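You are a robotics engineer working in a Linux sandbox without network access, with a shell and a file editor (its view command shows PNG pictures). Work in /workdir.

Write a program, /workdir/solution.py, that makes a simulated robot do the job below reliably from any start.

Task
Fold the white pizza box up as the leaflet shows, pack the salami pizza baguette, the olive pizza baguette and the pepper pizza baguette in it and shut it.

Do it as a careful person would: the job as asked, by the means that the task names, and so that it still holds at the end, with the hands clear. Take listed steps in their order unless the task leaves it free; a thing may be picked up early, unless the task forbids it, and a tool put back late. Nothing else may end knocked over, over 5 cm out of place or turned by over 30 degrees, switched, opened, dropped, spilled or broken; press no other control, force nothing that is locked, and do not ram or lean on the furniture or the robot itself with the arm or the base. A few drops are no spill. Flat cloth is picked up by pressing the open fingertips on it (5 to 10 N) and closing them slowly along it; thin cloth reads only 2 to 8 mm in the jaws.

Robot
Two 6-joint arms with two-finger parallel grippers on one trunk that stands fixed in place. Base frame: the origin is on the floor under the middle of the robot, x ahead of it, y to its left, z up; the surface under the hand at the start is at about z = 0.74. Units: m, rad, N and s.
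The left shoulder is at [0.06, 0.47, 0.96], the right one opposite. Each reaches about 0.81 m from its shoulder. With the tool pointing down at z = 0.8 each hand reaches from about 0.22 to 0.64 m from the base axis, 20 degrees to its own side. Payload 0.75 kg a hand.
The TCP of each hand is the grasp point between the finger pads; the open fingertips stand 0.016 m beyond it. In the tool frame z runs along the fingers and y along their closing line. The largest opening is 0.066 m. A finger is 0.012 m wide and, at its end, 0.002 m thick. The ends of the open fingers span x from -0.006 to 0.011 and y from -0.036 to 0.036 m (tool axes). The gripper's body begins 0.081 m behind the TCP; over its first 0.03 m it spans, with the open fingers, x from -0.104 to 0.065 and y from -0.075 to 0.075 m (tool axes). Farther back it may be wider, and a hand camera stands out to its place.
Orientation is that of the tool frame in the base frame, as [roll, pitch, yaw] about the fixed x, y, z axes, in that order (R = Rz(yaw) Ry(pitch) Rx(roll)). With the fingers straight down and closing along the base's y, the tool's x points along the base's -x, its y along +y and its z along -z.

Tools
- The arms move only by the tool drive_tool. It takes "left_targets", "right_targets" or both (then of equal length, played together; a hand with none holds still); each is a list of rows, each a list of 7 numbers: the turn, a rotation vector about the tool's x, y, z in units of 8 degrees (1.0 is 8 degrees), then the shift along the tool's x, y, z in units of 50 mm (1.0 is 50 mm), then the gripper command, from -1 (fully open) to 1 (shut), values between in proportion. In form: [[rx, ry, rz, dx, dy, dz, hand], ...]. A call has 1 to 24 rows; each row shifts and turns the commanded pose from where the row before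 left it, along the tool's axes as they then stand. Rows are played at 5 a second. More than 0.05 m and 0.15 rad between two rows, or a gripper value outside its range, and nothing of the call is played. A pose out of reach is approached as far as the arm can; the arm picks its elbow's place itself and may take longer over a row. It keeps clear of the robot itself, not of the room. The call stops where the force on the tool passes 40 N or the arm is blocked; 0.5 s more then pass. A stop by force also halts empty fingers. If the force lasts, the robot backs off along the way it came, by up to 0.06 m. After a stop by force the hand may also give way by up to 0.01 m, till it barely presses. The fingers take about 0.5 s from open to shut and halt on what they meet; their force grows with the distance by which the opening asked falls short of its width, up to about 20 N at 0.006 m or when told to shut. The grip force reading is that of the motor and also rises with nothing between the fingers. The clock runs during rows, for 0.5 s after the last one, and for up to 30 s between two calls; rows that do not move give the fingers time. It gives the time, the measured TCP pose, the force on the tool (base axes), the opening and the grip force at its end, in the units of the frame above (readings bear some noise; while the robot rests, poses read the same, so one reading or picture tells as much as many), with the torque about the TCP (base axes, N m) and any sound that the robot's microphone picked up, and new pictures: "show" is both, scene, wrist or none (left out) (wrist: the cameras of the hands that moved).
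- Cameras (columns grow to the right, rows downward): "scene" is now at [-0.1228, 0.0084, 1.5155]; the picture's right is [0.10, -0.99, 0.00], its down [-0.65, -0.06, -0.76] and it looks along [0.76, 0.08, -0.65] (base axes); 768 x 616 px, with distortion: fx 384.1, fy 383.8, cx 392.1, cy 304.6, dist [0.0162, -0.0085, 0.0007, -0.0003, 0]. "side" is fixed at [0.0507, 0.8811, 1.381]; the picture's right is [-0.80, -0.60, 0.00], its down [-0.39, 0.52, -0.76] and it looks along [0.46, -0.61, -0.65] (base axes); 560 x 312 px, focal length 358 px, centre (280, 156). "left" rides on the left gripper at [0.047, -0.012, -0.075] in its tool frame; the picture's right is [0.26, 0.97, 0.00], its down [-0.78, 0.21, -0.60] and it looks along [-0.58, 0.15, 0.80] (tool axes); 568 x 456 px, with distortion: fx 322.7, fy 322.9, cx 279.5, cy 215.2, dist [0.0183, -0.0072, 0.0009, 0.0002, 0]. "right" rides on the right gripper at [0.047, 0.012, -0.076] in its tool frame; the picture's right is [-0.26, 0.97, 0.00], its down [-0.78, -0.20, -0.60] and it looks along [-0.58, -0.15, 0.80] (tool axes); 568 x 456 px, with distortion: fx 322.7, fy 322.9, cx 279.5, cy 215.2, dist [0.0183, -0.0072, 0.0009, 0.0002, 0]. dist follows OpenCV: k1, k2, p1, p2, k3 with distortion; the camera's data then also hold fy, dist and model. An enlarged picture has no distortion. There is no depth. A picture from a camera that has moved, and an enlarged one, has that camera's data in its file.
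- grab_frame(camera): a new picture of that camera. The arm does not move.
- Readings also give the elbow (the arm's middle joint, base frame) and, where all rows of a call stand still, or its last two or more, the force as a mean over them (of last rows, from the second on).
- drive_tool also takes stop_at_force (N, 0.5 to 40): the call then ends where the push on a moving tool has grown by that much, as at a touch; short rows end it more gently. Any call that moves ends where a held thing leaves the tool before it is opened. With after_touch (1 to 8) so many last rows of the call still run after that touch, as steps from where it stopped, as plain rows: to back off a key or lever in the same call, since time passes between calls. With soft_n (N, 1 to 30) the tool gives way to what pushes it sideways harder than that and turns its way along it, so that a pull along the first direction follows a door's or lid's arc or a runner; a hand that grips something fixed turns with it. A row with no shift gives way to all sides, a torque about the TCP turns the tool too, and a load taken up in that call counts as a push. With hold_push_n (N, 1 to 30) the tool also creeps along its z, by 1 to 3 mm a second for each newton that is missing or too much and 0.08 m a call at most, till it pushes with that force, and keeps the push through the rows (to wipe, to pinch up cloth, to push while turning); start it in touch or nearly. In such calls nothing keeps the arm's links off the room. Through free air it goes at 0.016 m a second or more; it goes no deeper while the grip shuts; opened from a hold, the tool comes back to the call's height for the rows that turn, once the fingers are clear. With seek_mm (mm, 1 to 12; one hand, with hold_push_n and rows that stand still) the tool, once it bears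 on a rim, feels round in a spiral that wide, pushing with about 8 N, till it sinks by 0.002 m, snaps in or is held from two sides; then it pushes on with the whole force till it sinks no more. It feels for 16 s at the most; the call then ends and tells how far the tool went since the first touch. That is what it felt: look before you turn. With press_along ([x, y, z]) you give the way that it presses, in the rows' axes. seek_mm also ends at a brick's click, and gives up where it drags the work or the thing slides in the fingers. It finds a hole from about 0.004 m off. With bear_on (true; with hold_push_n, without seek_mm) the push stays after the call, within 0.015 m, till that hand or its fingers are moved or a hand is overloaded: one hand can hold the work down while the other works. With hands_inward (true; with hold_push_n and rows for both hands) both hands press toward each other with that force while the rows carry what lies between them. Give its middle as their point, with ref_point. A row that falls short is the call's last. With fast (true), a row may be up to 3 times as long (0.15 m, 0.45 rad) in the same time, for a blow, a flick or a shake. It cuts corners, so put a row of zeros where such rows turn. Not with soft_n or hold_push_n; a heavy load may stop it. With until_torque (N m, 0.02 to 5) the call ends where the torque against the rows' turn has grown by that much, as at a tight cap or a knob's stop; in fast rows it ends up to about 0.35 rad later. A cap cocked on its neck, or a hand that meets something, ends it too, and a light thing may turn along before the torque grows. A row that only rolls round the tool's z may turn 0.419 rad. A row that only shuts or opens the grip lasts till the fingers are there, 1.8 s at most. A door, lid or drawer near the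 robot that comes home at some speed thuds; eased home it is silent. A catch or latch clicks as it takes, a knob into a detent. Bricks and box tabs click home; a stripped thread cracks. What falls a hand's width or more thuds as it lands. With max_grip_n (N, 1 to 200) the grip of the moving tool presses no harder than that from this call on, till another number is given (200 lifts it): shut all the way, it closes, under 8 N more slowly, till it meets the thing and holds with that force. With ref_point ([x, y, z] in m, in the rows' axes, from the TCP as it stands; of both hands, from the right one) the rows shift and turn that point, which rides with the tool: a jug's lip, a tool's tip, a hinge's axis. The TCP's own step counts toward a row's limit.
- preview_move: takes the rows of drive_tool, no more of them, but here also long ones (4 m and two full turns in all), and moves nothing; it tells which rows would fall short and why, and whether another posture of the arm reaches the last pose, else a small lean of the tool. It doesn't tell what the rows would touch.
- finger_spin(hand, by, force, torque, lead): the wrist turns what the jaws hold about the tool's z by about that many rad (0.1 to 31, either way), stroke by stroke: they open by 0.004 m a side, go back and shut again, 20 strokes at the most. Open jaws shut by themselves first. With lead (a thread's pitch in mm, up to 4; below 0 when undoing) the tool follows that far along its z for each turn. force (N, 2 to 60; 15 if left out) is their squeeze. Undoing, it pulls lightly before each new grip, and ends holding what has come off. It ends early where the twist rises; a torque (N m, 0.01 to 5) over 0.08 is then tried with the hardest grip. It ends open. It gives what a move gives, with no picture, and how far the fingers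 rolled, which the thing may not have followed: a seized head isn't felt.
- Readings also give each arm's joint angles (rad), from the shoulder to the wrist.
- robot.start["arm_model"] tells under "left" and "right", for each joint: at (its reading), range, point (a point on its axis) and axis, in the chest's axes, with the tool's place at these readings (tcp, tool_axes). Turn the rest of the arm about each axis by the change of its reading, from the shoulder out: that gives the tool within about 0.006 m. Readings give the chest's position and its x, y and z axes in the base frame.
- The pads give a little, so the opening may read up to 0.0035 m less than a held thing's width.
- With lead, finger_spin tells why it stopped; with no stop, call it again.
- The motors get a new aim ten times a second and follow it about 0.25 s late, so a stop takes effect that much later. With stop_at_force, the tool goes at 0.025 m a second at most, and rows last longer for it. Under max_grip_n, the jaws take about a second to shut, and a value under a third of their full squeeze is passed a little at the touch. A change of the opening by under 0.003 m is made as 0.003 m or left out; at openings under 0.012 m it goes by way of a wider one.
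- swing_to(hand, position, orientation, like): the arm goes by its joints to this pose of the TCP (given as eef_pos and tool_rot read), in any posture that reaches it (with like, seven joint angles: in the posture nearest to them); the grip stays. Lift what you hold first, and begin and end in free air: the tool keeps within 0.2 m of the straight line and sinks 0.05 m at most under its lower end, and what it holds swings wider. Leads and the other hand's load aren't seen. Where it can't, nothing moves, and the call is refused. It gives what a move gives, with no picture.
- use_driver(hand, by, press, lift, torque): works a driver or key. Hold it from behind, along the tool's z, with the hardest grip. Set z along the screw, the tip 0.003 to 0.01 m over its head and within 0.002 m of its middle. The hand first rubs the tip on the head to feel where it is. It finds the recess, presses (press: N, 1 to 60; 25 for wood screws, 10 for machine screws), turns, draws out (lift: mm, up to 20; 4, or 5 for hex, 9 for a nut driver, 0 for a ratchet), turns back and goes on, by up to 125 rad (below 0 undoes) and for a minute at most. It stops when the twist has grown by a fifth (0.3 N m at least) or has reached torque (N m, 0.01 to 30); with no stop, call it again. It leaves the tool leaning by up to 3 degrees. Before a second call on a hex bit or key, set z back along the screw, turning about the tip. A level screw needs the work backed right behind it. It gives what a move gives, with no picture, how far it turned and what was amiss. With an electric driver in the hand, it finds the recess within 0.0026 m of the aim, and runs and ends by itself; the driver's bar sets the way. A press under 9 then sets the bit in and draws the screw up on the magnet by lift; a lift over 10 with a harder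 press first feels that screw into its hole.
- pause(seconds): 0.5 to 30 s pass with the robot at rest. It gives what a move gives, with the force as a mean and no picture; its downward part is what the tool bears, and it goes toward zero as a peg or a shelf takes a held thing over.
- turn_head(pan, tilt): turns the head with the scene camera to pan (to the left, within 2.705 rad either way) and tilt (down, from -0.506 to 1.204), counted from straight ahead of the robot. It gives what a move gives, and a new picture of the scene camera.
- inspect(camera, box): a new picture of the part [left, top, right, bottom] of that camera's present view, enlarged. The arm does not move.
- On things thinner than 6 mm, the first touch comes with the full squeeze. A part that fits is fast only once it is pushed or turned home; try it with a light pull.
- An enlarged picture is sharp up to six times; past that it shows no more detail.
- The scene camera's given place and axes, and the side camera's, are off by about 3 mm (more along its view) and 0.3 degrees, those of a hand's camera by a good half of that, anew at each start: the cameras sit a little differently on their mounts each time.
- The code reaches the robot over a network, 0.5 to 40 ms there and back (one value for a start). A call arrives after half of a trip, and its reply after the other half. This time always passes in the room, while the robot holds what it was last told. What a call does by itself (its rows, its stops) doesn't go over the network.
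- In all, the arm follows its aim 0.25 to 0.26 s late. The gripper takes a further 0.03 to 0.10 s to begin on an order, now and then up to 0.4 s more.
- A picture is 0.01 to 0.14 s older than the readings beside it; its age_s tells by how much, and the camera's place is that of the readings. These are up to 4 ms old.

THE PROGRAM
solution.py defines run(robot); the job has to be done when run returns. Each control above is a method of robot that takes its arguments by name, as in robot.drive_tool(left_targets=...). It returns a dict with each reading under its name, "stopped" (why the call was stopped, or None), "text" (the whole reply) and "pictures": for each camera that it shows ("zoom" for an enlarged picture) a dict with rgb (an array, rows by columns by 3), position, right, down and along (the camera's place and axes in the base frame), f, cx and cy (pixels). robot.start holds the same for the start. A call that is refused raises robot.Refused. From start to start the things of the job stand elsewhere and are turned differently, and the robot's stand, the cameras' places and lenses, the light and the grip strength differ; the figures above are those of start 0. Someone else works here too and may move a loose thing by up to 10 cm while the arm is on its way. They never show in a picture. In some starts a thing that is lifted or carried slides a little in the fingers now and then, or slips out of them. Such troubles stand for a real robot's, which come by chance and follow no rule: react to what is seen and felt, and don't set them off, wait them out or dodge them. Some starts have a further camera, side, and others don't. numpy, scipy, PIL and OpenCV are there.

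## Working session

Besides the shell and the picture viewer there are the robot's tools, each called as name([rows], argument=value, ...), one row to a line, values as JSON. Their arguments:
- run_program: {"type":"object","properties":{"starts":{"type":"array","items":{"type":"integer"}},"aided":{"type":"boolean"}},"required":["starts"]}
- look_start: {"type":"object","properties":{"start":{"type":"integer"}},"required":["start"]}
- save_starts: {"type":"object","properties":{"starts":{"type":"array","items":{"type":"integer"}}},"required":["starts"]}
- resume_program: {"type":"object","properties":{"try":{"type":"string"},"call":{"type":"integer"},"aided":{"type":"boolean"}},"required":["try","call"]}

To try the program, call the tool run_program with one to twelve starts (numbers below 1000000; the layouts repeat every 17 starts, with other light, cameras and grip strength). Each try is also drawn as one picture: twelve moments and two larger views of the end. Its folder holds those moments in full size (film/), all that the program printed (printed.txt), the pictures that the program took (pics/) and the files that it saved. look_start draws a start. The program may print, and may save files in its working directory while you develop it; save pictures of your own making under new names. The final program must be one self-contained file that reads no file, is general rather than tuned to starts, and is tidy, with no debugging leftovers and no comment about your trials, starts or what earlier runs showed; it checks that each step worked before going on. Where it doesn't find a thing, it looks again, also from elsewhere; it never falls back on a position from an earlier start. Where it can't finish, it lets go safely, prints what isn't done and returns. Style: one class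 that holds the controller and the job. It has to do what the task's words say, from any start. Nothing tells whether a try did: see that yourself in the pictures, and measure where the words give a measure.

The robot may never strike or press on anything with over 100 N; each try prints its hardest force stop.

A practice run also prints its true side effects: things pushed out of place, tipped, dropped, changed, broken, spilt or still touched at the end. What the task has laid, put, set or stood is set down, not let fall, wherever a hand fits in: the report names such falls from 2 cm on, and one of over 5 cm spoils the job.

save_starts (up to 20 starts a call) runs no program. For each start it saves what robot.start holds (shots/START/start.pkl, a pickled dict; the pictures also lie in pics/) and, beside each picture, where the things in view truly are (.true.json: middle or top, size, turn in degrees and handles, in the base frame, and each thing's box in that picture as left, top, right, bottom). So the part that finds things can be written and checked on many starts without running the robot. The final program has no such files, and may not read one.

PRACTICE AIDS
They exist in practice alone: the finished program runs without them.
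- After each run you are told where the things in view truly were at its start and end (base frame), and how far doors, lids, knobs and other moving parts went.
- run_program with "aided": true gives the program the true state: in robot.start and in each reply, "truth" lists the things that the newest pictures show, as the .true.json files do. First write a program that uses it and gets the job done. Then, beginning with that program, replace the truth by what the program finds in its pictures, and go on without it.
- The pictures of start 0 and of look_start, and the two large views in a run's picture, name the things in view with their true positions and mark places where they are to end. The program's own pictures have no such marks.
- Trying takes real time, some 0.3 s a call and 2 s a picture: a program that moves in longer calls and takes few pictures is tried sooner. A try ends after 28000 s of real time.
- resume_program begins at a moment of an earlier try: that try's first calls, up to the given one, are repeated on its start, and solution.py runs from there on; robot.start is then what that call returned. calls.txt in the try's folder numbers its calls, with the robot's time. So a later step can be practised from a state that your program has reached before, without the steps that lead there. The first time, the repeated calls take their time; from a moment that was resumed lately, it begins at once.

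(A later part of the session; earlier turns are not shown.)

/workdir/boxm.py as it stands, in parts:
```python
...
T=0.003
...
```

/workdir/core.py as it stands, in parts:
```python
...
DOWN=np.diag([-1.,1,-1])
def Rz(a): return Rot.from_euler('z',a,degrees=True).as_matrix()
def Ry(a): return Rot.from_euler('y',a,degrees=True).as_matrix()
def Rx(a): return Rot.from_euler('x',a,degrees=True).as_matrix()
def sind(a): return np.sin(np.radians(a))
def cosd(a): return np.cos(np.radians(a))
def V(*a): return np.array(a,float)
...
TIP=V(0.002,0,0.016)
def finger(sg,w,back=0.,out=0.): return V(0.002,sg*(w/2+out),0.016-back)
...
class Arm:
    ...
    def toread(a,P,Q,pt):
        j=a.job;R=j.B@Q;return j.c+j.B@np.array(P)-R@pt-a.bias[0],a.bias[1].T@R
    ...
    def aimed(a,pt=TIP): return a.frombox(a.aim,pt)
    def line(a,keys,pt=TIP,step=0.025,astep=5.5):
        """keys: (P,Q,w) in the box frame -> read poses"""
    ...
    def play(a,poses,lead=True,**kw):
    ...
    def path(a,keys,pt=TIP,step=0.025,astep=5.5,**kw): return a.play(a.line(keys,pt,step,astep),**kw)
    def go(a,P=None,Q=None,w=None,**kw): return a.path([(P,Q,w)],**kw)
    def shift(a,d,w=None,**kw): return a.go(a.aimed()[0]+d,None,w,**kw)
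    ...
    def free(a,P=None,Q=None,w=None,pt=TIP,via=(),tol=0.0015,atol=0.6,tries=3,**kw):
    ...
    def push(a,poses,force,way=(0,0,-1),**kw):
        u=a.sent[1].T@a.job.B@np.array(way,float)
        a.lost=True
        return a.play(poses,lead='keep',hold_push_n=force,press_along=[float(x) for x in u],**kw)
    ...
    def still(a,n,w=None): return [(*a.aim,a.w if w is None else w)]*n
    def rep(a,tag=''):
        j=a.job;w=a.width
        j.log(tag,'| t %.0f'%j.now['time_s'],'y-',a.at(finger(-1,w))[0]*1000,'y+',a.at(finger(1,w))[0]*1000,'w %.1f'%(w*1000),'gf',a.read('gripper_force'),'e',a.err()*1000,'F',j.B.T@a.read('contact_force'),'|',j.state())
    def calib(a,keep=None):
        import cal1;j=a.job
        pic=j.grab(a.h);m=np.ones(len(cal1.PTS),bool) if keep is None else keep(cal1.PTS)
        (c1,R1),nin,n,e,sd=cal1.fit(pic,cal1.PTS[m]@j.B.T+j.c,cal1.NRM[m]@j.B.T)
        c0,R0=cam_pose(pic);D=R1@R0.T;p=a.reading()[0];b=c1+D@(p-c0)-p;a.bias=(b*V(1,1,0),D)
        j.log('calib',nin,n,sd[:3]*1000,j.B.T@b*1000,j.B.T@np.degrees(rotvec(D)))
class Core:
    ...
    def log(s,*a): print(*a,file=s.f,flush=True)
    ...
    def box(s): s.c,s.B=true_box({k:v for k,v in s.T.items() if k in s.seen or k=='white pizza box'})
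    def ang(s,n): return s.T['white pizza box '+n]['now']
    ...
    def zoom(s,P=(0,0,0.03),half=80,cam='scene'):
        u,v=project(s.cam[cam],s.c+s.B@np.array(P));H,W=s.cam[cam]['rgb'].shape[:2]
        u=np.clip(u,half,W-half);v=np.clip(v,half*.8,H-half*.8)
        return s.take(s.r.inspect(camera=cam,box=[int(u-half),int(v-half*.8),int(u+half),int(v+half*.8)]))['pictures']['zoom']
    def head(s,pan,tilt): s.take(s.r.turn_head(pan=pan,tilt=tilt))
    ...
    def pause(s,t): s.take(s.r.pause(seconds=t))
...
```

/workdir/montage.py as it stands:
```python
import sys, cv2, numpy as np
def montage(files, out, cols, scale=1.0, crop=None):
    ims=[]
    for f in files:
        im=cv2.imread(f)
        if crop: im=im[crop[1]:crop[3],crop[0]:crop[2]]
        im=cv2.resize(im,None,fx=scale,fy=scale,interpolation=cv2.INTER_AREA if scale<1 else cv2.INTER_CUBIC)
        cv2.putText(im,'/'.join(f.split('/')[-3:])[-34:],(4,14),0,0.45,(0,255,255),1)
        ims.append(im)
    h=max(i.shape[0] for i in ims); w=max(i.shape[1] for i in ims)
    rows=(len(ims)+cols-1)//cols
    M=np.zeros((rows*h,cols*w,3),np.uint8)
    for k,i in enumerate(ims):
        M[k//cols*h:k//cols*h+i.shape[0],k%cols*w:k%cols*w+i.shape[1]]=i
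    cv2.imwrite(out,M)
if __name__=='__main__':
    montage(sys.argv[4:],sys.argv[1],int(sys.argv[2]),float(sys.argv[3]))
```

```bash
cd /workdir; cat boxm.py; cat kin.py; cat cal1.py; cat lay.py; ls runs; ls runs/028_start2 runs/028_start2/pics
```

```text
import numpy as np, cv2
from scipy.spatial.transform import Rotation as Rot
T=0.003
def mirror(half): return half+[(-x,y) for x,y in half[::-1]]
def flipx(p): return [(-x,y) for x,y in p[::-1]]
SIDE=[(.1065,-.1045),(.156,-.1045),(.156,.1045),(.1065,.1045)]
FEAR=[(.110,-.164),(.1445,-.164),(.1545,-.1445),(.1545,-.1033),(.110,-.1033)]
BEAR=[(.110,.1033),(.1545,.1033),(.1545,.140),(.1445,.1595),(.110,.1595)]
WING=[(.1015,.1625),(.110,.164),(.121,.172),(.131,.184),(.1433,.206),(.1433,.3365),(.1015,.352)]
# name: parent, pivot, axis, outline (counter-clockwise seen from the inside face)
PANELS={
 'bottom':(None,None,None,mirror([(.1065,-.1065),(.1065,.1065)])),
 'right side':('bottom',(.1065,0),(0,-1),SIDE),
 'left side':('bottom',(-.1065,0),(0,1),flipx(SIDE)),
 'right front ear':('right side',(0,-.1033),(-1,0),FEAR),
 'left front ear':('left side',(0,-.1033),(-1,0),flipx(FEAR)),
 'right back ear':('right side',(0,.1033),(1,0),BEAR),
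 'left back ear':('left side',(0,.1033),(1,0),flipx(BEAR)),
 'front wall':('bottom',(0,-.1065),(-1,0),mirror([(.108,-.1567),(.108,-.1065)])),
 'wall top':('front wall',(0,-.1557),(-1,0),mirror([(.1035,-.1626),(.1035,-.1557)])),
 'inner wall':('wall top',(0,-.1626),(-1,0),mirror([(.043,-.2105),(.045,-.2135),(.077,-.2135),(.079,-.2105),(.101,-.2105),(.1035,-.1626)])),
 'back wall':('bottom',(0,.1065),(1,0),mirror([(.107,.1065),(.107,.1559)])),
 'lid':('back wall',(0,.1559),(1,0),mirror([(.103,.1559),(.103,.359)])),
 'right lid wing':('lid',(.1015,0),(0,-1),WING),
 'left lid wing':('lid',(-.1015,0),(0,1),flipx(WING)),
 'lid flap':('lid',(0,.3575),(1,0),mirror([(.0965,.3575),(.086,.3995)])),
}
SLOTS=[[(.0415,-.1025),(.078,-.1025),(.078,-.0985),(.0415,-.0985)]];SLOTS.append(flipx(SLOTS[0]))
def panel_frames(ang):
    F={}
    for n,(par,piv,ax,_) in PANELS.items():
        if par is None: F[n]=(np.eye(3),np.array([0,0,T/2]));continue
        R0,t0=F[par];R=Rot.from_rotvec(np.r_[ax,0]*np.radians(ang.get(n,0))).as_matrix();p=np.r_[piv,0]
        F[n]=(R0@R,t0+R0@(p-R@p))
    return F
def flat_outline(step=0.004):
    pts=[];nrm=[]
    polys=[np.array(v[3]) for v in PANELS.values()]
    def inside(p): return any(cv2.pointPolygonTest((q*1e4).astype('f4'),tuple((p*1e4).astype(float)),False)>=0 for q in polys)
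    for poly,hole in [(q,0) for q in polys]+[(np.array(s)[::-1],1) for s in SLOTS]:
        for a,b in zip(poly,np.roll(poly,-1,0)):
            L=np.linalg.norm(b-a);t=(b-a)/L;n=np.array([t[1],-t[0]]);k=max(1,int(L/step))
            if L<0.005: continue
            for s in (np.arange(k)+.5)/k:
                p=a+(b-a)*s
                if hole or not inside(p+n*0.001): pts.append(np.r_[p,T]);nrm.append(np.r_[n,0])
    return np.array(pts),np.array(nrm)
def cam_pose(pic): return np.array(pic['position'],float),np.array([pic['right'],pic['down'],pic['along']],float).T
def project(pic,P,pose=None):
    c,R=pose if pose is not None else cam_pose(pic)
    d=(np.asarray(P)-c)@R;z=np.maximum(d[...,2],1e-3);x,y=d[...,0]/z,d[...,1]/z
    if pic.get('dist') is not None:
        k1,k2,p1,p2,k3=pic['dist'];r=np.minimum(x*x+y*y,2.0);g=1+k1*r+k2*r*r+k3*r**3
        x,y=x*g+2*p1*x*y+p2*(r+2*x*x),y*g+p1*(r+2*y*y)+2*p2*x*y
    return np.stack([pic['cx']+pic['f']*x,pic['cy']+pic.get('fy',pic['f'])*y],-1)
def true_box(T_):
    c=np.array(T_['white pizza box']['centre']);A=[];B=[]
    P={'left side':(-.1065,0),'right side':(.1065,0),'front wall':(0,-.1065),'back wall':(0,.1065)}
    A=[(0,0)];B=[c[:2]]
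    for n,p in P.items():
        if 'white pizza box '+n in T_: A.append(p);B.append(T_['white pizza box '+n]['pivot'][:2])
    A=np.array(A);B=np.array(B);a=A-A.mean(0);b=B-B.mean(0)
    yaw=np.arctan2((a[:,0]*b[:,1]-a[:,1]*b[:,0]).sum(),(a*b).sum()) if len(A)>2 else np.radians(T_['white pizza box']['yaw'])
    R=Rot.from_euler('z',yaw).as_matrix()
    return np.r_[B.mean(0)-R[:2,:2]@A.mean(0),0.74],R
import numpy as np
from scipy.spatial.transform import Rotation as Rot
def rot(axis,a):
    c,s=np.cos(a),np.sin(a)
    return {0:np.array([[1,0,0],[0,c,-s],[0,s,c]]),1:np.array([[c,0,s],[0,1,0],[-s,0,c]]),2:np.array([[c,-s,0],[s,c,0],[0,0,1]])}[axis]
L1,A1,L2,L3=0.30585,0.1958,0.300,0.1997
SH={'left':np.array([0.06,0.47,0.96]),'right':np.array([0.06,-0.47,0.96])}
SG={'left':-1,'right':1}
T0=np.array([[0,0,1],[0,1,0],[-1,0,0.]])  # tool axes in the hand link: z forward, x down
def frames(h,q):
    s=SG[h]; q=[q[0],q[1],q[3],q[4],q[5],q[6]] if len(q)==7 else q
    R0=rot(2,s*q[0]);R1=R0@rot(1,q[1]+A1-np.pi/2);e=SH[h]+R1[:,0]*L1
    R2=R0@rot(1,q[1]+q[2]-np.pi/2);w=e+R2[:,0]*L2
    R3=R2@rot(0,s*q[3]);R4=R3@rot(1,q[4]);R5=R4@rot(0,s*q[5])
    p=w+R5[:,0]*L3
    axes=[np.array([0,0,s*1.]),R0[:,1],R0[:,1],s*R2[:,0],R3[:,1],s*R4[:,0]]
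    pts=[SH[h],SH[h],e,w,w,w]
    return p,R5@T0,np.array(axes),np.array(pts)
def fk(h,q): return frames(h,q)[:2]
def jac(h,q):
    p,R,a,o=frames(h,q); return np.vstack([np.cross(a,p-o).T,a.T])
def ik(h,p,R,flip=False):
    s=SG[h];w=np.array(p)-L3*R[:,2]-SH[h];r=np.hypot(w[0],w[1]);d=np.linalg.norm(w)
    if d>L1+L2: return None
    hd=np.arctan2(w[1],w[0]);el=np.arctan2(w[2],r)
    up=el+np.arccos((L1*L1+d*d-L2*L2)/(2*L1*d));fo=el-np.arccos((L2*L2+d*d-L1*L1)/(2*L2*d))
    q1=np.pi/2-up-A1;q2=-fo+np.pi/2-q1
    M=(rot(2,hd)@rot(1,-fo)).T@R@T0.T
    b=np.arccos(np.clip(M[0,0],-1,1));a=np.arctan2(M[1,0],-M[2,0]);c=np.arctan2(M[0,1],M[0,2])
    if flip: b=-b;a=(a+2*np.pi)%(2*np.pi)-np.pi;c=(c+2*np.pi)%(2*np.pi)-np.pi
    return np.array([s*hd,q1,q2,s*a,b,s*c])
if __name__=='__main__':
    for h,q,p,r in [('left',[0.478, 0.215, 0.0, 1.522, 0.0, 1.417, 0.476],[0.429, 0.2788, 0.9911],[3.135, -0.01, 3.141]),('right',[0.874, 1.148, 0.0, 0.461, 0.517, 1.475, 0.852],[0.3761, 0.0612, 0.8438],[2.751, -0.348, -3.086]),('left',[-0.49, -0.108, 0.0, 1.735, 0.014, 1.518, -0.49],[0.3488, 0.6209, 1.048],[-3.126, 0.004, -3.139])]:
        P,R=fk(h,q);Q=Rot.from_euler('xyz',r).as_matrix();print(P-p,Rot.from_matrix(R@Q.T).as_rotvec(),ik(h,p,Q))
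import pickle,sys,kin
from boxm import *
from scipy.ndimage import map_coordinates
np.set_printoptions(precision=1,suppress=True,linewidth=170)
PTS,NRM=flat_outline()
def fit(pic,P,N,dbg=None):
    rgb=pic['rgb'].astype('f4');b=cv2.GaussianBlur(rgb[...,2],(0,0),0.7);r=cv2.GaussianBlur(rgb[...,0],(0,0),0.7)
    dark=cv2.morphologyEx((rgb.max(2)<60).astype('u1'),cv2.MORPH_OPEN,np.ones((7,7)));dark=cv2.dilate(dark,np.ones((5,5)))
    c0,R0=cam_pose(pic);H,W=b.shape
    card=(b>0.75*r)&(b>90)
    wood=(b<0.68*r)&(r>70)
    def pose(x): return c0+x[:3],Rot.from_rotvec(x[3:]).as_matrix()@R0
    best=None
    # coarse rotation search
    sc=cv2.GaussianBlur(card.astype('f4'),(0,0),2);sw=cv2.GaussianBlur(wood.astype('f4'),(0,0),2)
    rng=np.random.default_rng(0)
    def score(x):
        a=project(pic,P-N*0.004,pose(x));o=project(pic,P+N*0.004,pose(x))
        return (map_coordinates(sc,a.T[::-1],order=1)*map_coordinates(sw,o.T[::-1],order=1)).sum()
    cand=[np.r_[0,0,0,rng.normal(0,0.04,3)] for _ in range(400)];cand.sort(key=score,reverse=True)
    res=[]
    for x in cand[:4]:
      for rad in [20,14,10,7,5,4,3,3,3]:
        u=project(pic,P,pose(x));n=project(pic,P+N*1e-4,pose(x))-u;t=project(pic,P+np.cross(N,[0,0,1])*1e-4,pose(x))-u
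        t/=np.linalg.norm(t,axis=1)[:,None]+1e-12;m=np.c_[t[:,1],-t[:,0]];m*=np.sign((m*n).sum(1))[:,None]
        s=np.arange(-rad-1,rad+1.01,0.5);S=u[:,None]+m[:,None]*s[None,:,None]
        v=map_coordinates(b,S.transpose(2,0,1)[::-1],order=1);ok=(map_coordinates(dark,S.transpose(2,0,1)[::-1],order=0,cval=1)==0)
        g=(v[:,:-2]-v[:,2:])*ok[:,1:-1]*ok[:,:-2]*ok[:,2:];g=g/(v[:,:-2]+20)
        k=np.clip(g.argmax(1),1,g.shape[1]-2);i=np.arange(len(k));den=g[i,k-1]-2*g[i,k]+g[i,k+1]
        off=s[k+1]+0.25*np.clip((g[i,k-1]-g[i,k+1])/np.minimum(den,-1e-9),-1,1)
        good=(g[i,k]>0.1)&ok[:,len(s)//2]&((P-c0)@R0[:,2]>0.03)
        tg=u+m*off[:,None]
        for it in range(3):
            f=lambda y:((project(pic,P[good],pose(y))-tg[good])*m[good]).sum(1)
            e=f(x);J=np.array([(f(x+d*1e-5)-e)/1e-5 for d in np.eye(6)]).T
            w=1/(1+(e/max(0.5,rad/5))**2);Pr=np.diag([1/0.01**2]*3+[1/0.06**2]*3)*4
            A=J.T@(J*w[:,None])+Pr;x=x-np.linalg.solve(A,J.T@(w*e)+Pr@x)
      res.append(((np.abs(e)<1).sum(),x,e,A,good,tg))
    nin,x,e,A,good,tg=max(res,key=lambda r:r[0])
    if dbg is not None:
        im=pic['rgb'][...,::-1].copy()
        for p in project(pic,P,pose(x)):
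            if np.abs(p).max()<2000: cv2.circle(im,tuple(np.round(p).astype(int)),1,(255,0,0),-1)
        dbg.append(im)
    return pose(x),nin,len(e),np.median(np.abs(e)),np.sqrt(np.diag(np.linalg.inv(A)))
if __name__=='__main__':
    T_,log=pickle.load(open(sys.argv[1],'rb'));c,Rb=true_box(T_);dbg=[];out=[]
    for r in log:
        h='left' if 'left' in r['pictures'] else 'right'
        pic=r['pictures'][h];(c1,R1),nin,n,e,sd=fit(pic,PTS@Rb.T+c,NRM@Rb.T,dbg)
        c0,R0=cam_pose(pic);D=R1@R0.T;p=np.array(r[h+'_eef_pos']);pt=c1+D@(p-c0);Rt=Rot.from_euler('xyz',r[h+'_tool_rot']).as_matrix()
        q=np.delete(r[h+'_joint angles'],2);w=Rot.from_matrix(D).as_rotvec()
        dq=np.linalg.solve(kin.jac(h,q),np.r_[pt-p,w])
        print(nin,n,'%.2f'%e,'sd',sd[:3]*1000,'dp',(pt-p)*1000,'w',np.degrees(w),'tool dp',Rt.T@(pt-p)*1000,'w',np.degrees(Rt.T@w),'dq',np.degrees(dq))
        out.append((h,q,p,Rt,pt-p,w,sd,r[h+'_contact_force']))
    pickle.dump(out,open(sys.argv[1].replace('.pkl','_fit.pkl'),'wb'))
    cv2.imwrite('m1.png',cv2.resize(np.vstack([np.hstack(dbg[i:i+4]) for i in range(0,16,4)]),None,fx=.7,fy=.7,interpolation=cv2.INTER_AREA))
from core import *
# box x,y,yaw; tray x,y
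LAY=[(.511,.233,8,.552,-.10),(.499,.318,11,.431,-.033),(.461,.281,-3,.456,-.097),(.459,.186,-13,.515,-.174),(.505,.224,-8,.496,-.108),(.474,.236,-10,.546,-.12),(.462,.227,19,.494,-.113),(.522,.278,-16,.507,-.059),(.473,.233,12,.484,-.128),(.447,.224,11,.454,-.112),(.466,.331,-5,.477,-.018),(.463,.219,-2,.493,-.123),(.452,.034,-3,.518,-.308),(.509,.272,13,.493,-.071),(.447,.131,-8,.521,-.216),(.498,.267,-2,.544,-.071),(.447,.169,-2,.543,-.168)]
Q0=Rz(-90)@DOWN;Q1=Rz(90)@DOWN
002_start2
003_start2
004_start2
005_start2
006_start2
007_start2
008_start2
009_start2
010_start2
011_start2
012_start2
013_start2
014_start2
015_start2
016_start2
017_start2
018_start2
019_start2
020_start2
021_start2
022_start2
023_start2
024_start2
025_start2
026_start2
027_start2
028_start2
runs/028_start2:
calls.txt
film
film.png
log.txt
pics
printed.txt
rec.pkl
solution.py

runs/028_start2/pics:
000_left.json
000_left.png
000_right.json
000_right.png
000_scene.json
000_scene.png
000_side.json
000_side.png
002_scene.json
002_scene.png
013_left.json
013_left.png
044_zoom.json
044_zoom.png
049_zoom.json
049_zoom.png
```

View /workdir/start0/pics/000_scene.png

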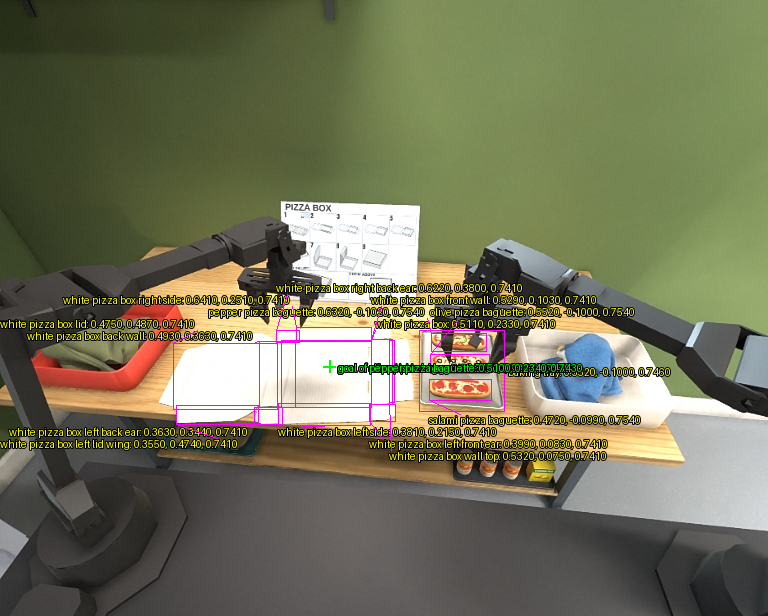

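```bash
cd /workdir; cat runs/028_start2/log.txt; cat runs/028_start2/calls.txt | cut -c1-150
```

```text
drag | t 13 y- [-39.6  97.1   2.7] y+ [-39.6  97.1   2.7] w 0.0 gf 17.6 e [16.3 -1.2 -6.3] F [14.1 -0.7 10. ] | box -22 -1 1 y-2 t0 
calib 130 140 [1.1 0.6 0.8] [-1.9 -1.7  1.6] [-0.3 -0.5 -1.4]
squeezed | t 32 y- [-141.6   72.6  -14.5] y+ [-95.2  72.9   3.7] w 49.8 gf 6.4 e [ 7.  -2.2  0.5] F [-5.1  3.   9.3] | box 4 -1 1 y-2 t0 
rolled | t 36 y- [-134.7   70.4   35. ] y+ [-101.3   69.9    5.5] w 44.5 gf 0.1 e [ 2.5 -4.8  1. ] F [-2.7  1.5 14.1] | box 5 -5 1 y-3 t0 LS 29
let go | t 38 y- [-162.3   72.1   56.9] y+ [-96.4  71.7  57. ] w 65.9 gf 0.0 e [-2.4 -3.1 -5.7] F [ 7.4 -2.  -3. ] | box 11 -4 1 y-3 t0 LS 29
beside | t 44 y- [-150.2   73.8    3.8] y+ [-103.5   74.1   20.7] w 49.7 gf 0.1 e [-0.5 -1.1  1.7] F [-6.7  1.7  3.6] | box 0 -0 1 y-3 t0 LS 29
pinched | t 47 y- [-117.5   73.7   28.1] y+ [-114.3   73.7   29.2] w 3.4 gf 23.6 e [-1.4 -1.3  0.8] F [-1.5 -0.2 -2.4] | box 5 0 2 y-4 t0 LS 61
stand | t 52 y- [-41.9  78.5 291.5] y+ [-40.2  78.6 290.6] w 2.0 gf 23.1 e [-0.7  3.5 -2. ] F [-13.1   1.9  -5.6] | box -42 9 156 y6 t86 LS 31 RS 2 BW -2 LID -1
[ 15.1  23.2  64.9   5.  119.1 -74.1]
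push | t 53 y- [-40.8  79.9 288.7] y+ [-39.1  79.9 287.8] w 2.0 gf 22.9 e [0.4 4.9 0.2] F [ 7.9 -1.  13.3] | box -42 9 155 y-2 t85 LS 33 RS 2 BW -2 LID -1
push | t 54 y- [-47.2  79.6 288.4] y+ [-45.3  79.7 287.5] w 2.1 gf 23.0 e [-0.9  4.7  4.9] F [11.6 -1.5  8.8] | box -46 9 154 y-2 t84 LS 34 RS 2 BW -2 LID -1
push | t 55 y- [-53.6  79.7 287.8] y+ [-51.8  79.8 286.9] w 2.0 gf 22.9 e [-2.3  4.7  9.4] F [ 9.9 -2.4 13.2] | box -50 8 154 y-2 t83 LS 34 RS 2 BW -2 LID -1
push | t 55 y- [-59.9  79.6 286.6] y+ [-58.   79.6 285.7] w 2.1 gf 22.8 e [-3.6  4.6 13.1] F [ 8.5 -2.6 16.4] | box -53 8 153 y-2 t81 LS 36 RS 2 BW -2 LID -1
push | t 56 y- [-65.6  79.6 284.5] y+ [-63.4  79.7 283.5] w 2.5 gf 22.8 e [-4.1  4.6 16. ] F [ 6.5 -1.9 20.5] | box -58 8 153 y-2 t80 LS 40 RS 2 BW -2 LID -1
push | t 57 y- [-68.1  79.6 280.3] y+ [-64.   79.7 278.3] w 4.6 gf 22.5 e [-5.6  4.7 16.4] F [-1.2 -0.1 29.2] | box -61 8 152 y-2 t78 LS 51 RS 2 BW -2 LID -1
push | t 58 y- [-69.5  79.7 277. ] y+ [-63.3  79.8 274. ] w 6.9 gf 22.4 e [-6.   4.7 17.5] F [-1.6  0.4 28.9] | box -64 8 151 y-2 t77 LS 59 RS 2 BW -2 LID -1
back | t 58 y- [-65.1  79.1 286.3] y+ [-63.2  79.2 285.4] w 2.1 gf 23.3 e [-3.7  4.1  9.8] F [-8.5  2.  -6.1] | box -56 8 153 y-2 t80 LS 36 RS 2 BW -1 LID -1
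half | t 61 y- [-153.3   80.4  197.2] y+ [-151.1   80.4  196.7] w 2.2 gf 23.0 e [1.  5.4 2.5] F [ 7.9 -2.7  2.2] | box -75 10 100 y-3 t40 LS 62 RS 2 BW -1 LID -1
down | t 64 y- [-157.    76.8   33.3] y+ [-154.8   76.8   33.3] w 2.2 gf 22.8 e [-0.9  1.8  1.8] F [ 1.5 -0.6  4.6] | box -45 6 4 y-3 t1 LS 86 RS 1 RB 1 BW 1
1 2.6 s drive_tool
2 3.9 s turn_head
3 8.7 s drive_tool
4 9.4 s drive_tool
5 10.9 s drive_tool
6 12.6 s drive_tool
7 13.5 s drive_tool
8 14.3 s swing_to
9 16.2 s drive_tool
10 16.9 s drive_tool
11 17.0 s grab_frame
12 19.5 s drive_tool
13 20.2 s drive_tool
14 21.1 s drive_tool
15 21.9 s drive_tool
16 23.7 s drive_tool
17 25.0 s drive_tool
18 31.7 s drive_tool
19 36.0 s drive_tool
20 38.1 s drive_tool
21 38.8 s swing_to
22 40.5 s drive_tool
23 41.2 s drive_tool
24 42.0 s drive_tool
25 42.7 s drive_tool
26 44.0 s drive_tool
27 47.3 s drive_tool
28 52.5 s drive_tool
29 53.2 s drive_tool
30 53.9 s drive_tool
31 54.6 s drive_tool
32 55.3 s drive_tool
33 56.0 s drive_tool
34 56.8 s drive_tool
35 57.5 s drive_tool
36 57.5 s inspect
37 58.2 s drive_tool
38 60.9 s drive_tool
39 64.1 s drive_tool
40 64.1 s inspect
```

View /workdir/runs/028_start2/film.png

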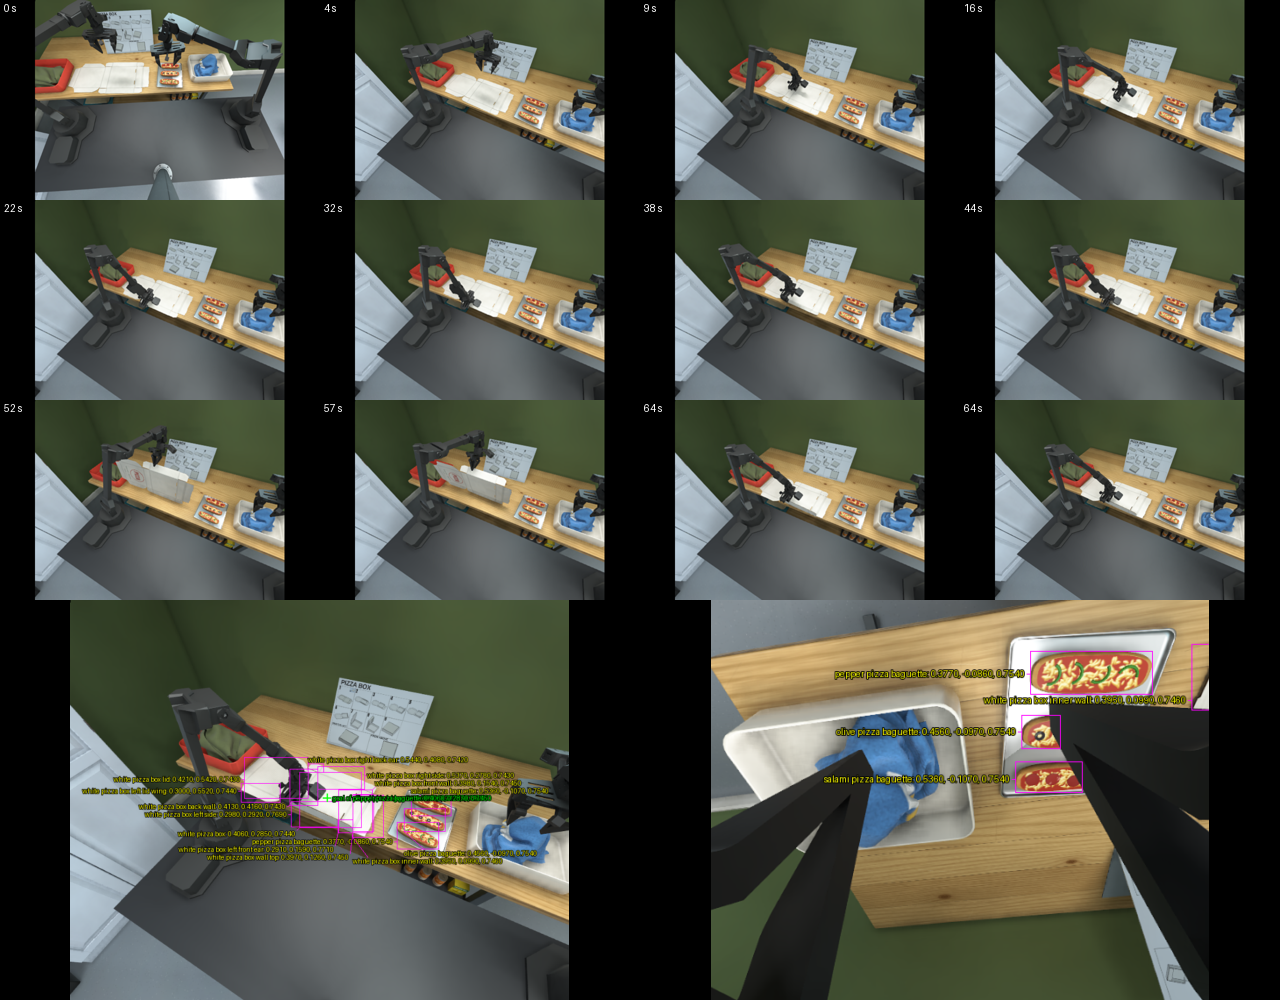

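```bash
cd /workdir; cat >> core.py <<'EOF'
def staged(cls,robot,stages,stop=None):
    """dev only: run the stages, saving the state after each so that resume_program can go on from there"""
    import pickle,glob,traceback
    j=cls(robot);key=lambda r:'state_%.1f_%.4f_%.4f.pkl'%(r['time_s'],r['left_eef_pos'][0],r['right_eef_pos'][1]);done=[]
    if robot.start['time_s']>0.5:
        best=None
        for f in glob.glob('/workdir/runs/*/state_*.pkl'):
            t,a,b=map(float,f.split('state_')[1][:-4].split('_'));e=abs(t-robot.start['time_s'])/3+abs(a-robot.start['left_eef_pos'][0])*300+abs(b-robot.start['right_eef_pos'][1])*300
            if best is None or e<best[0]: best=(e,f)
        j.log('resume',best);d,l,r,done=pickle.load(open(best[1],'rb'));T=j.T;j.__dict__.update(d);j.T.update(T);j.L.__dict__.update(l);j.R.__dict__.update(r)
    try:
        for n in stages:
            if n in done: continue
            getattr(j,n)();done.append(n)
            d={k:v for k,v in j.__dict__.items() if k not in('r','now','f','rec','L','R','seen','cam')};d['cam']={k:{a:b for a,b in v.items() if a!='rgb'} for k,v in j.cam.items()}
            pickle.dump((d,*[{k:v for k,v in a.__dict__.items() if k!='job'} for a in (j.L,j.R)],done),open(key(j.now),'wb'));j.log('== %s done at %.1f'%(n,j.now['time_s']))
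    except Abort as e: j.log('ABORT',e);print('ABORT',e)
    except Exception: j.log(traceback.format_exc());print('ERR')
EOF
sed -i "s/H,W=s.cam\[cam\]\['rgb'\].shape\[:2\]/H,W=(616,768) if cam=='scene' else (456,568)/" core.py
cat > last.sh <<'EOF'
#!/bin/bash
# usage: last.sh [cols] [scale] [first pic] [count]
R=$(ls -d runs/*/ | sort -t/ -k2 -n | tail -1); echo $R
python3 - $R <<'PY'
import sys,re
R=sys.argv[1];calls=[(float(l.split()[1]),l.split()[0]) for l in open(R+'calls.txt') if l[0].isdigit()]
for l in open(R+'log.txt'):
    m=re.match(r'== .* at ([\d.]+)',l)
    if m: l=l.rstrip()+' call '+str([c for t,c in calls if abs(t-float(m[1]))<0.06])+'\n'
    print(re.sub(r' +',' ',l),end='')
PY
P=$(ls $R/pics/*.png | grep -v /000_ | grep -v scene | tail -n +${3:-1} | head -${4:-12})
[ -n "$P" ] && python3 montage.py m1.png ${1:-4} ${2:-0.6} $P
EOF
cat > solution.py <<'EOF'
import sys; sys.path.insert(0,'/workdir')
from core import *
Q0=Rz(-90)@DOWN;Q1=Rz(90)@DOWN
H=0.0495
class J(Core):
    def drag(s,dx):
        a=s.L;Q=Q0
        a.free((-0.02,0.1,0.009),Q,0.0,via=[((-0.02,0.1,0.05),Q,0)]);a.push(a.still(5),6);a.push(a.line([(a.aimed()[0]+s.B.T@V(dx,0,0),None,None)],step=0.006),6);a.rep('drag');a.shift(V(0,0,0.04));s.box()
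    def edge(s,sg,Y,th): return V(sg*(0.1065+H*cosd(th)),Y,0.0015+H*sind(th))
    def lift(s,a,sg,Y,phi,top):
        Q=Ry(sg*phi)@Q0;w=0.060;A=V(sg*0.101,Y,0.003)
        a.free(A+V(0,0,0.03),Q,w,pt=finger(-sg,w),via=[(A+V(0,0,0.08),Q,w)],tol=0.002)
        a.go(A,Q,w,pt=finger(-sg,w),step=0.006)
        a.push(a.still(4),6)
        a.push([(*a.toread(A,Q,finger(-sg,max(w,0.052))),w) for w in (0.056,0.052,0.048,0.044,0.044,0.044)],6,max_grip_n=8);a.rep('squeezed')
        pt=finger(-sg,a.width)
        a.push(a.line([(a.aimed(pt)[0],Ry(sg*(phi-top))@Q0,None)],pt,astep=4),6);a.rep('rolled')
        a.play(a.line([(a.aimed(pt)[0]+V(0,0,0.01),Ry(sg*(phi-top+15))@Q0,0.066),(a.aimed(pt)[0]+V(0,0,0.06),Q0,0.066)],pt),max_grip_n=200);a.rep('let go');s.box()
    def scoop(s,a,sg,Y,phi,d,th0):
        Q=Ry(sg*phi)@Q0;w=0.05;pB=finger(sg,w,d);E=s.edge(sg,Y,th0);n=V(sg*cosd(phi),0,-sind(phi))
        a.free(E+n*0.008-Q[:,2]*0.03,Q,w,pt=pB,tol=0.002)
        a.go(E+n*0.008,Q,w,pt=pB,step=0.008);a.rep('beside')
        poses=[]
        for w in list(np.arange(0.044,0.021,-0.006))+list(np.arange(0.022,0.002,-0.003))+[0,0,0]:
            th=max(th0,90-phi-np.degrees(np.arctan2(max(w-0.003,0),d)))
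            poses.append((*a.toread(s.edge(sg,Y,th)+n*max(0,w-0.026)/3,Q,finger(sg,max(w,0.003),d)),w if w>0.012 else 0))
        a.play(poses);a.rep('pinched')
    def bend(s,a,sg,Y,th,d,w=None,pitch=0):
        Q=Ry(sg*(90-th))
        a.go((sg*0.1065,Y,0.004),Q@Rx(pitch)@Q0,w,pt=TIP+(Rx(pitch)@Q0).T@V(0,0,d-H),astep=4)
    def begin(s):
        s.R.free((0.3,-0.25,0.3),DOWN)
        s.head(0.45,0.9);s.box();a=s.L
        s.drag(-0.036)
        a.free((-0.08,0,0.06),Q0,0.062);a.calib()
    def near(s):
        a=s.L;sg=-1;Y=0.0;d=0.022
        s.lift(a,sg,Y,20,62)
        s.scoop(a,sg,Y,20,d,s.ang('left side'));s.box()
        s.bend(a,sg,Y,144,d);a.rep('bent');s.pause(20);s.bend(a,sg,Y,82,d);a.play(a.still(2,0.03));a.shift(V(0,0,0.06));a.rep('let go');s.box()
        a.free((0.1,0.05,0.14),Q0,0.06)
    def hold(s):
        b=s.R;th=s.ang('left side');tilt=55
        def pose(th): Q=Ry(th-90);return V(-0.1065,-0.07,0.0015)+Q@V(0,0,0.018),Q@Rx(tilt)@Q1
        P,Q=pose(th)
        b.free(P+V(0,-0.01,0.05),Q,0.04,via=[(P+V(0,-0.12,0.12),Q,0.04)]);s.log(np.degrees(b.joints))
        b.free(P,Q,0.04);b.rep('around')
        b.play(b.still(1,0.025)+b.still(1,0.013)+b.still(3,0));b.rep('pinched')
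        for k in (8,16,24):
            b.go(*pose(th-k),astep=3);b.rep('tip');s.log(np.degrees(b.joints))
        s.zoom((0,0.0,0.03),130)
def run(robot): staged(J,robot,['begin','near','hold'])
EOF
```

```text
(no output)
```

run_program(starts=[2], aided=true)

```text
start 2: the program ran to its end; ended at 91 s after 40 calls; force stops 0; side effects: none; picture: runs/029_start2/film.png
truly, at the start (base frame, m): white pizza box middle [0.461, 0.281, 0.741], turned -3.0 degrees; salami pizza baguette middle [0.536, -0.107, 0.754], turned 87.0 degrees; white pizza box inside top [0.461, 0.283, 0.743], turned -3.0 degrees; olive pizza baguette middle [0.456, -0.097, 0.754], turned 85.0 degrees; pepper pizza baguette middle [0.377, -0.086, 0.754], turned 83.0 degrees; white pizza box left side middle [0.33, 0.287, 0.741], turned to 0.0 degrees (shut 90.0, open 0.0); white pizza box front wall middle [0.455, 0.15, 0.741], turned to -0.0 degrees (shut 90.0, open 0.0); white pizza box left front ear middle [0.324, 0.155, 0.741], turned to -0.0 degrees (shut 90.0, open 0.0); white pizza box wall top middle [0.454, 0.122, 0.741], turned to -0.0 degrees (shut 90.0, open 0.0); white pizza box left back ear middle [0.336, 0.418, 0.741], turned to 0.0 degrees (shut 90.0, open 0.0); white pizza box back wall middle [0.467, 0.412, 0.741], turned to 0.0 degrees (shut 90.0, open 0.0); baking tray middle [0.456, -0.097, 0.746], turned 85.0 degrees; white pizza box inner wall middle [0.453, 0.095, 0.741], turned to 0.0 degrees (shut 90.0, open 0.0); white pizza box right side middle [0.592, 0.275, 0.741], turned to 0.0 degrees (shut 90.0, open 0.0); white pizza box right front ear middle [0.586, 0.143, 0.741], turned to -0.0 degrees (shut 90.0, open 0.0); white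 pizza box right back ear middle [0.598, 0.406, 0.741], turned to 0.0 degrees (shut 90.0, open 0.0)
truly, at the end (base frame, m): white pizza box middle [0.456, 0.282, 0.741], turned -2.0 degrees; salami pizza baguette middle [0.536, -0.107, 0.754], turned 87.0 degrees; white pizza box inside top [0.457, 0.284, 0.743], turned -2.0 degrees; olive pizza baguette middle [0.456, -0.097, 0.754], turned 85.0 degrees; pepper pizza baguette middle [0.377, -0.086, 0.754], turned 83.0 degrees; white pizza box left front ear middle [0.34, 0.155, 0.766], turned to -1.1 degrees (shut 90.0, open 0.0); white pizza box left side middle [0.347, 0.287, 0.766], turned to 82.0 degrees (shut 90.0, open 0.0); white pizza box front wall middle [0.451, 0.151, 0.742], turned to 0.3 degrees (shut 90.0, open 0.0); white pizza box wall top middle [0.45, 0.123, 0.742], turned to -0.0 degrees (shut 90.0, open 0.0); white pizza box right side middle [0.588, 0.277, 0.742], turned to 0.6 degrees (shut 90.0, open 0.0); white pizza box inner wall middle [0.448, 0.096, 0.742], turned to -0.0 degrees (shut 90.0, open 0.0); white pizza box right back ear middle [0.593, 0.407, 0.742], turned to 0.1 degrees (shut 90.0, open 0.0); white pizza box back wall middle [0.462, 0.414, 0.742], turned to 0.0 degrees (shut 90.0, open 0.0); white pizza box left back ear middle [0.352, 0.418, 0.766], turned to -1.1 degrees (shut 90.0, open 0.0); white pizza box right front ear middle [0.582, 0.144, 0.742], turned to 0.3 degrees (shut 90.0, open 0.0); white pizza box right lid wing middle [0.589, 0.538, 0.742], turned to 0.2 degrees (shut 90.0, open 0.0)
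truly, parts that move: white pizza box left side turns from 90 (shut) to 0 (open) degrees: 0 at the start, -0.5 to 141.2 on the way, 82 at the end; white pizza box front wall turns from 90 (shut) to 0 (open) degrees: -0 at the start, -0 to 0.3 on the way, 0.3 at the end; white pizza box left front ear turns from 90 (shut) to 0 (open) degrees: -0 at the start, -11.1 to -0 on the way, -1.1 at the end; white pizza box wall top turns from 90 (shut) to 0 (open) degrees: -0 at the start, -0 to -0 on the way, -0 at the end; white pizza box left back ear turns from 90 (shut) to 0 (open) degrees: 0 at the start, -11.4 to 0.1 on the way, -1.1 at the end; white pizza box back wall turns from 90 (shut) to 0 (open) degrees: 0 at the start, -0.1 to 0.1 on the way, 0 at the end; white pizza box inner wall turns from 90 (shut) to 0 (open) degrees: 0 at the start, 0 to 0 on the way, -0 at the end; white pizza box right side turns from 90 (shut) to 0 (open) degrees: 0 at the start, 0 to 0.6 on the way, 0.6 at the end
ABORT out of reach right [342.5 205.2 770. ] [ 63.1  69.6  45.1  54.4  19.1 -73.6]
```

```bash
cd /workdir; ./last.sh 2 1
```

```text
runs/029_start2/
drag | t 14 y- [-41.9 100.1 2.7] y+ [-41.9 100.1 2.7] w 0.0 gf 17.9 e [14. 1.8 -6.3] F [12.3 -0. 10. ] | box -17 -2 1 y-2 t0 
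calib 133 142 [0.9 0.5 0.8] [-1.8 -1.8 1.6] [-0.3 -0.6 -1.3]
== begin done at 18.4 call ['12', '13']
squeezed | t 33 y- [-144. -2.3 -14.5] y+ [-96.3 -1.9 3.6] w 51.0 gf 7.7 e [ 5.3 -2.1 0.4] F [-2.7 3.7 5.5] | box 2 -0 1 y-2 t0 
rolled | t 36 y- [-131. -4.4 34.4] y+ [-96.6 -4.8 5.7] w 44.8 gf 2.7 e [ 6.6 -4.6 0.2] F [-6.3 2.9 14.7] | box 5 -2 1 y-3 t0 LS 68
let go | t 38 y- [-161.2 -2.3 57.5] y+ [-95.4 -2.7 57.5] w 65.9 gf 0.2 e [-1.3 -2.5 -5.4] F [ 7.5 -3.7 -2.7] | box 8 -2 1 y-2 t0 LS 31
beside | t 44 y- [-149. -1.8 5.1] y+ [-102. -1.7 22.4] w 50.1 gf 0.1 e [ 0.1 -1.7 1.9] F [-4.7 4.2 4. ] | box -0 0 1 y-2 t0 LS 31
pinched | t 48 y- [-115.7 -0.6 28.3] y+ [-112.5 -0.5 29.5] w 3.4 gf 22.8 e [ 0.4 -0.5 1. ] F [-0.7 0.6 -3.2] | box 7 0 2 y-2 t0 LS 61
bent | t 52 y- [-85.6 2.7 24.8] y+ [-84. 2.8 22.6] w 2.7 gf 23.1 e [-0.6 2.8 3.5] F [-10.8 4.4 9.5] | box 1 5 1 y-3 t0 LS 138 RS 1 LF -2 LB -2
let go | t 79 y- [-127.3 1.6 87.4] y+ [-97.6 1.6 91.6] w 30.0 gf 0.0 e [-2.2 1.6 -1.7] F [-2.3 0.3 -6.3] | box -0 4 1 y-2 t0 LS 82 RS 1 LF -1 LB -1
== near done at 84.3 call ['38']
[ 62.6 60.8 52.8 51.5 20.4 -71. ]
ABORT out of reach right [342.5 205.2 770. ] [ 63.1 69.6 45.1 54.4 19.1 -73.6]
```

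```bash
cd /workdir; sed -i 's/V(-0.1065,-0.07,0.0015)/V(-0.1065,-0.092,0.0015)/' solution.py
```

```text
(no output)
```

resume_program(try="029_start2", call=38, aided=true)

```text
start 2: the program ran to its end; ended at 97 s after 6 calls; force stops 0; side effects: pizza carton left side is still touched; picture: runs/030_start2/film.png
truly, at the start (base frame, m): white pizza box middle [0.461, 0.281, 0.741], turned -3.0 degrees; salami pizza baguette middle [0.536, -0.107, 0.754], turned 87.0 degrees; white pizza box inside top [0.461, 0.283, 0.743], turned -3.0 degrees; olive pizza baguette middle [0.456, -0.097, 0.754], turned 85.0 degrees; pepper pizza baguette middle [0.377, -0.086, 0.754], turned 83.0 degrees; white pizza box left side middle [0.33, 0.287, 0.741], turned to 0.0 degrees (shut 90.0, open 0.0); white pizza box front wall middle [0.455, 0.15, 0.741], turned to -0.0 degrees (shut 90.0, open 0.0); white pizza box left front ear middle [0.324, 0.155, 0.741], turned to -0.0 degrees (shut 90.0, open 0.0); white pizza box wall top middle [0.454, 0.122, 0.741], turned to -0.0 degrees (shut 90.0, open 0.0); white pizza box left back ear middle [0.336, 0.418, 0.741], turned to 0.0 degrees (shut 90.0, open 0.0); white pizza box back wall middle [0.467, 0.412, 0.741], turned to 0.0 degrees (shut 90.0, open 0.0); baking tray middle [0.456, -0.097, 0.746], turned 85.0 degrees; white pizza box inner wall middle [0.453, 0.095, 0.741], turned to 0.0 degrees (shut 90.0, open 0.0); white pizza box right side middle [0.592, 0.275, 0.741], turned to 0.0 degrees (shut 90.0, open 0.0); white pizza box right front ear middle [0.586, 0.143, 0.741], turned to -0.0 degrees (shut 90.0, open 0.0); white pizza box right back ear middle [0.598, 0.406, 0.741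], turned to 0.0 degrees (shut 90.0, open 0.0)
truly, at the end (base frame, m): white pizza box middle [0.452, 0.287, 0.742], turned 0.0 degrees; salami pizza baguette middle [0.536, -0.107, 0.754], turned 87.0 degrees; white pizza box inside top [0.452, 0.289, 0.743], turned 0.0 degrees; olive pizza baguette middle [0.456, -0.097, 0.754], turned 85.0 degrees; pepper pizza baguette middle [0.377, -0.086, 0.754], turned 83.0 degrees; white pizza box left front ear middle [0.334, 0.154, 0.763], turned to -1.1 degrees (shut 90.0, open 0.0); white pizza box left side middle [0.333, 0.286, 0.763], turned to 59.5 degrees (shut 90.0, open 0.0); white pizza box front wall middle [0.453, 0.156, 0.742], turned to 0.3 degrees (shut 90.0, open 0.0); white pizza box wall top middle [0.454, 0.128, 0.742], turned to -0.0 degrees (shut 90.0, open 0.0); white pizza box inner wall middle [0.454, 0.101, 0.742], turned to -0.0 degrees (shut 90.0, open 0.0); white pizza box right side middle [0.584, 0.288, 0.742], turned to 0.6 degrees (shut 90.0, open 0.0); white pizza box right back ear middle [0.582, 0.419, 0.742], turned to 0.3 degrees (shut 90.0, open 0.0); white pizza box back wall middle [0.451, 0.419, 0.742], turned to 0.1 degrees (shut 90.0, open 0.0); white pizza box left back ear middle [0.332, 0.417, 0.762], turned to -1.1 degrees (shut 90.0, open 0.0); white pizza box right front ear middle [0.585, 0.156, 0.742], turned to 0.3 degrees (shut 90.0, open 0.0); white pizza box right lid wing middle [0.572, 0.549, 0.742], turned to 0.2 degrees (shut 90.0, open 0.0)
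truly, parts that move: white pizza box left side turns from 90 (shut) to 0 (open) degrees: 0 at the start, -0.5 to 141.2 on the way, 59.5 at the end; white pizza box front wall turns from 90 (shut) to 0 (open) degrees: -0 at the start, -0 to 0.3 on the way, 0.3 at the end; white pizza box left front ear turns from 90 (shut) to 0 (open) degrees: -0 at the start, -11.1 to -0 on the way, -1.1 at the end; white pizza box wall top turns from 90 (shut) to 0 (open) degrees: -0 at the start, -0 to -0 on the way, -0 at the end; white pizza box left back ear turns from 90 (shut) to 0 (open) degrees: 0 at the start, -11.4 to 0.1 on the way, -1.1 at the end; white pizza box back wall turns from 90 (shut) to 0 (open) degrees: 0 at the start, -0.1 to 0.2 on the way, 0.1 at the end; white pizza box inner wall turns from 90 (shut) to 0 (open) degrees: 0 at the start, 0 to 0 on the way, -0 at the end; white pizza box right side turns from 90 (shut) to 0 (open) degrees: 0 at the start, 0 to 0.6 on the way, 0.6 at the end
ABORT out of reach right [332.7 183.6 767.2] [ 66.5  62.6  63.2 147.4   5.9 179.1]
```

```bash
cd /workdir; ./last.sh 2 1
```

```text
runs/030_start2/
resume (0.029999999999996696, '/workdir/runs/029_start2/state_84.3_0.5617_-0.2528.pkl')
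[ 61.7 56. 62.7 65. 18. -85.8]
around | t 93 y- [-88. -92.1 22.9] y+ [-128.6 -92.1 17.1] w 41.0 gf 0.0 e [ 0.7 -0.1 0.7] F [-3.7 -8.4 6.9] | box -0 -0 1 y-2 t0 LS 82 RS 1 LF -1 LB -1
pinched | t 95 y- [-106.6 -91.3 21.3] y+ [-108.8 -91.2 21. ] w 2.2 gf 22.9 e [1.3 0.7 1.8] F [-3.3 -7.4 5.9] | box -3 3 2 y-1 t0 LS 75 RS 1 LF -1 LB -1
tip | t 96 y- [-107.9 -92.3 19.6] y+ [-109.9 -92.3 19. ] w 2.1 gf 22.8 e [ 2.6 -0.3 0.5] F [ 5.1 8.1 -8.7] | box -4 4 2 y0 t0 LS 68 RS 1 LF -1 LB -1
[ 63.9 63.2 59.5 81.1 10.4 -106.9]
tip | t 97 y- [-110.2 -93.4 18. ] y+ [-112.2 -93.4 17.1] w 2.2 gf 22.7 e [ 2.6 -1.4 -0.4] F [ 2.1 6. -9.1] | box -5 4 2 y0 t0 LS 60 RS 1 LF -1 LB -1
[ 65.7 62.5 62.3 116.8 5.3 -148.9]
ABORT out of reach right [332.7 183.6 767.2] [ 66.5 62.6 63.2 147.4 5.9 179.1]ls: cannot access 'runs/030_start2//pics/*.png': No such file or directory
```

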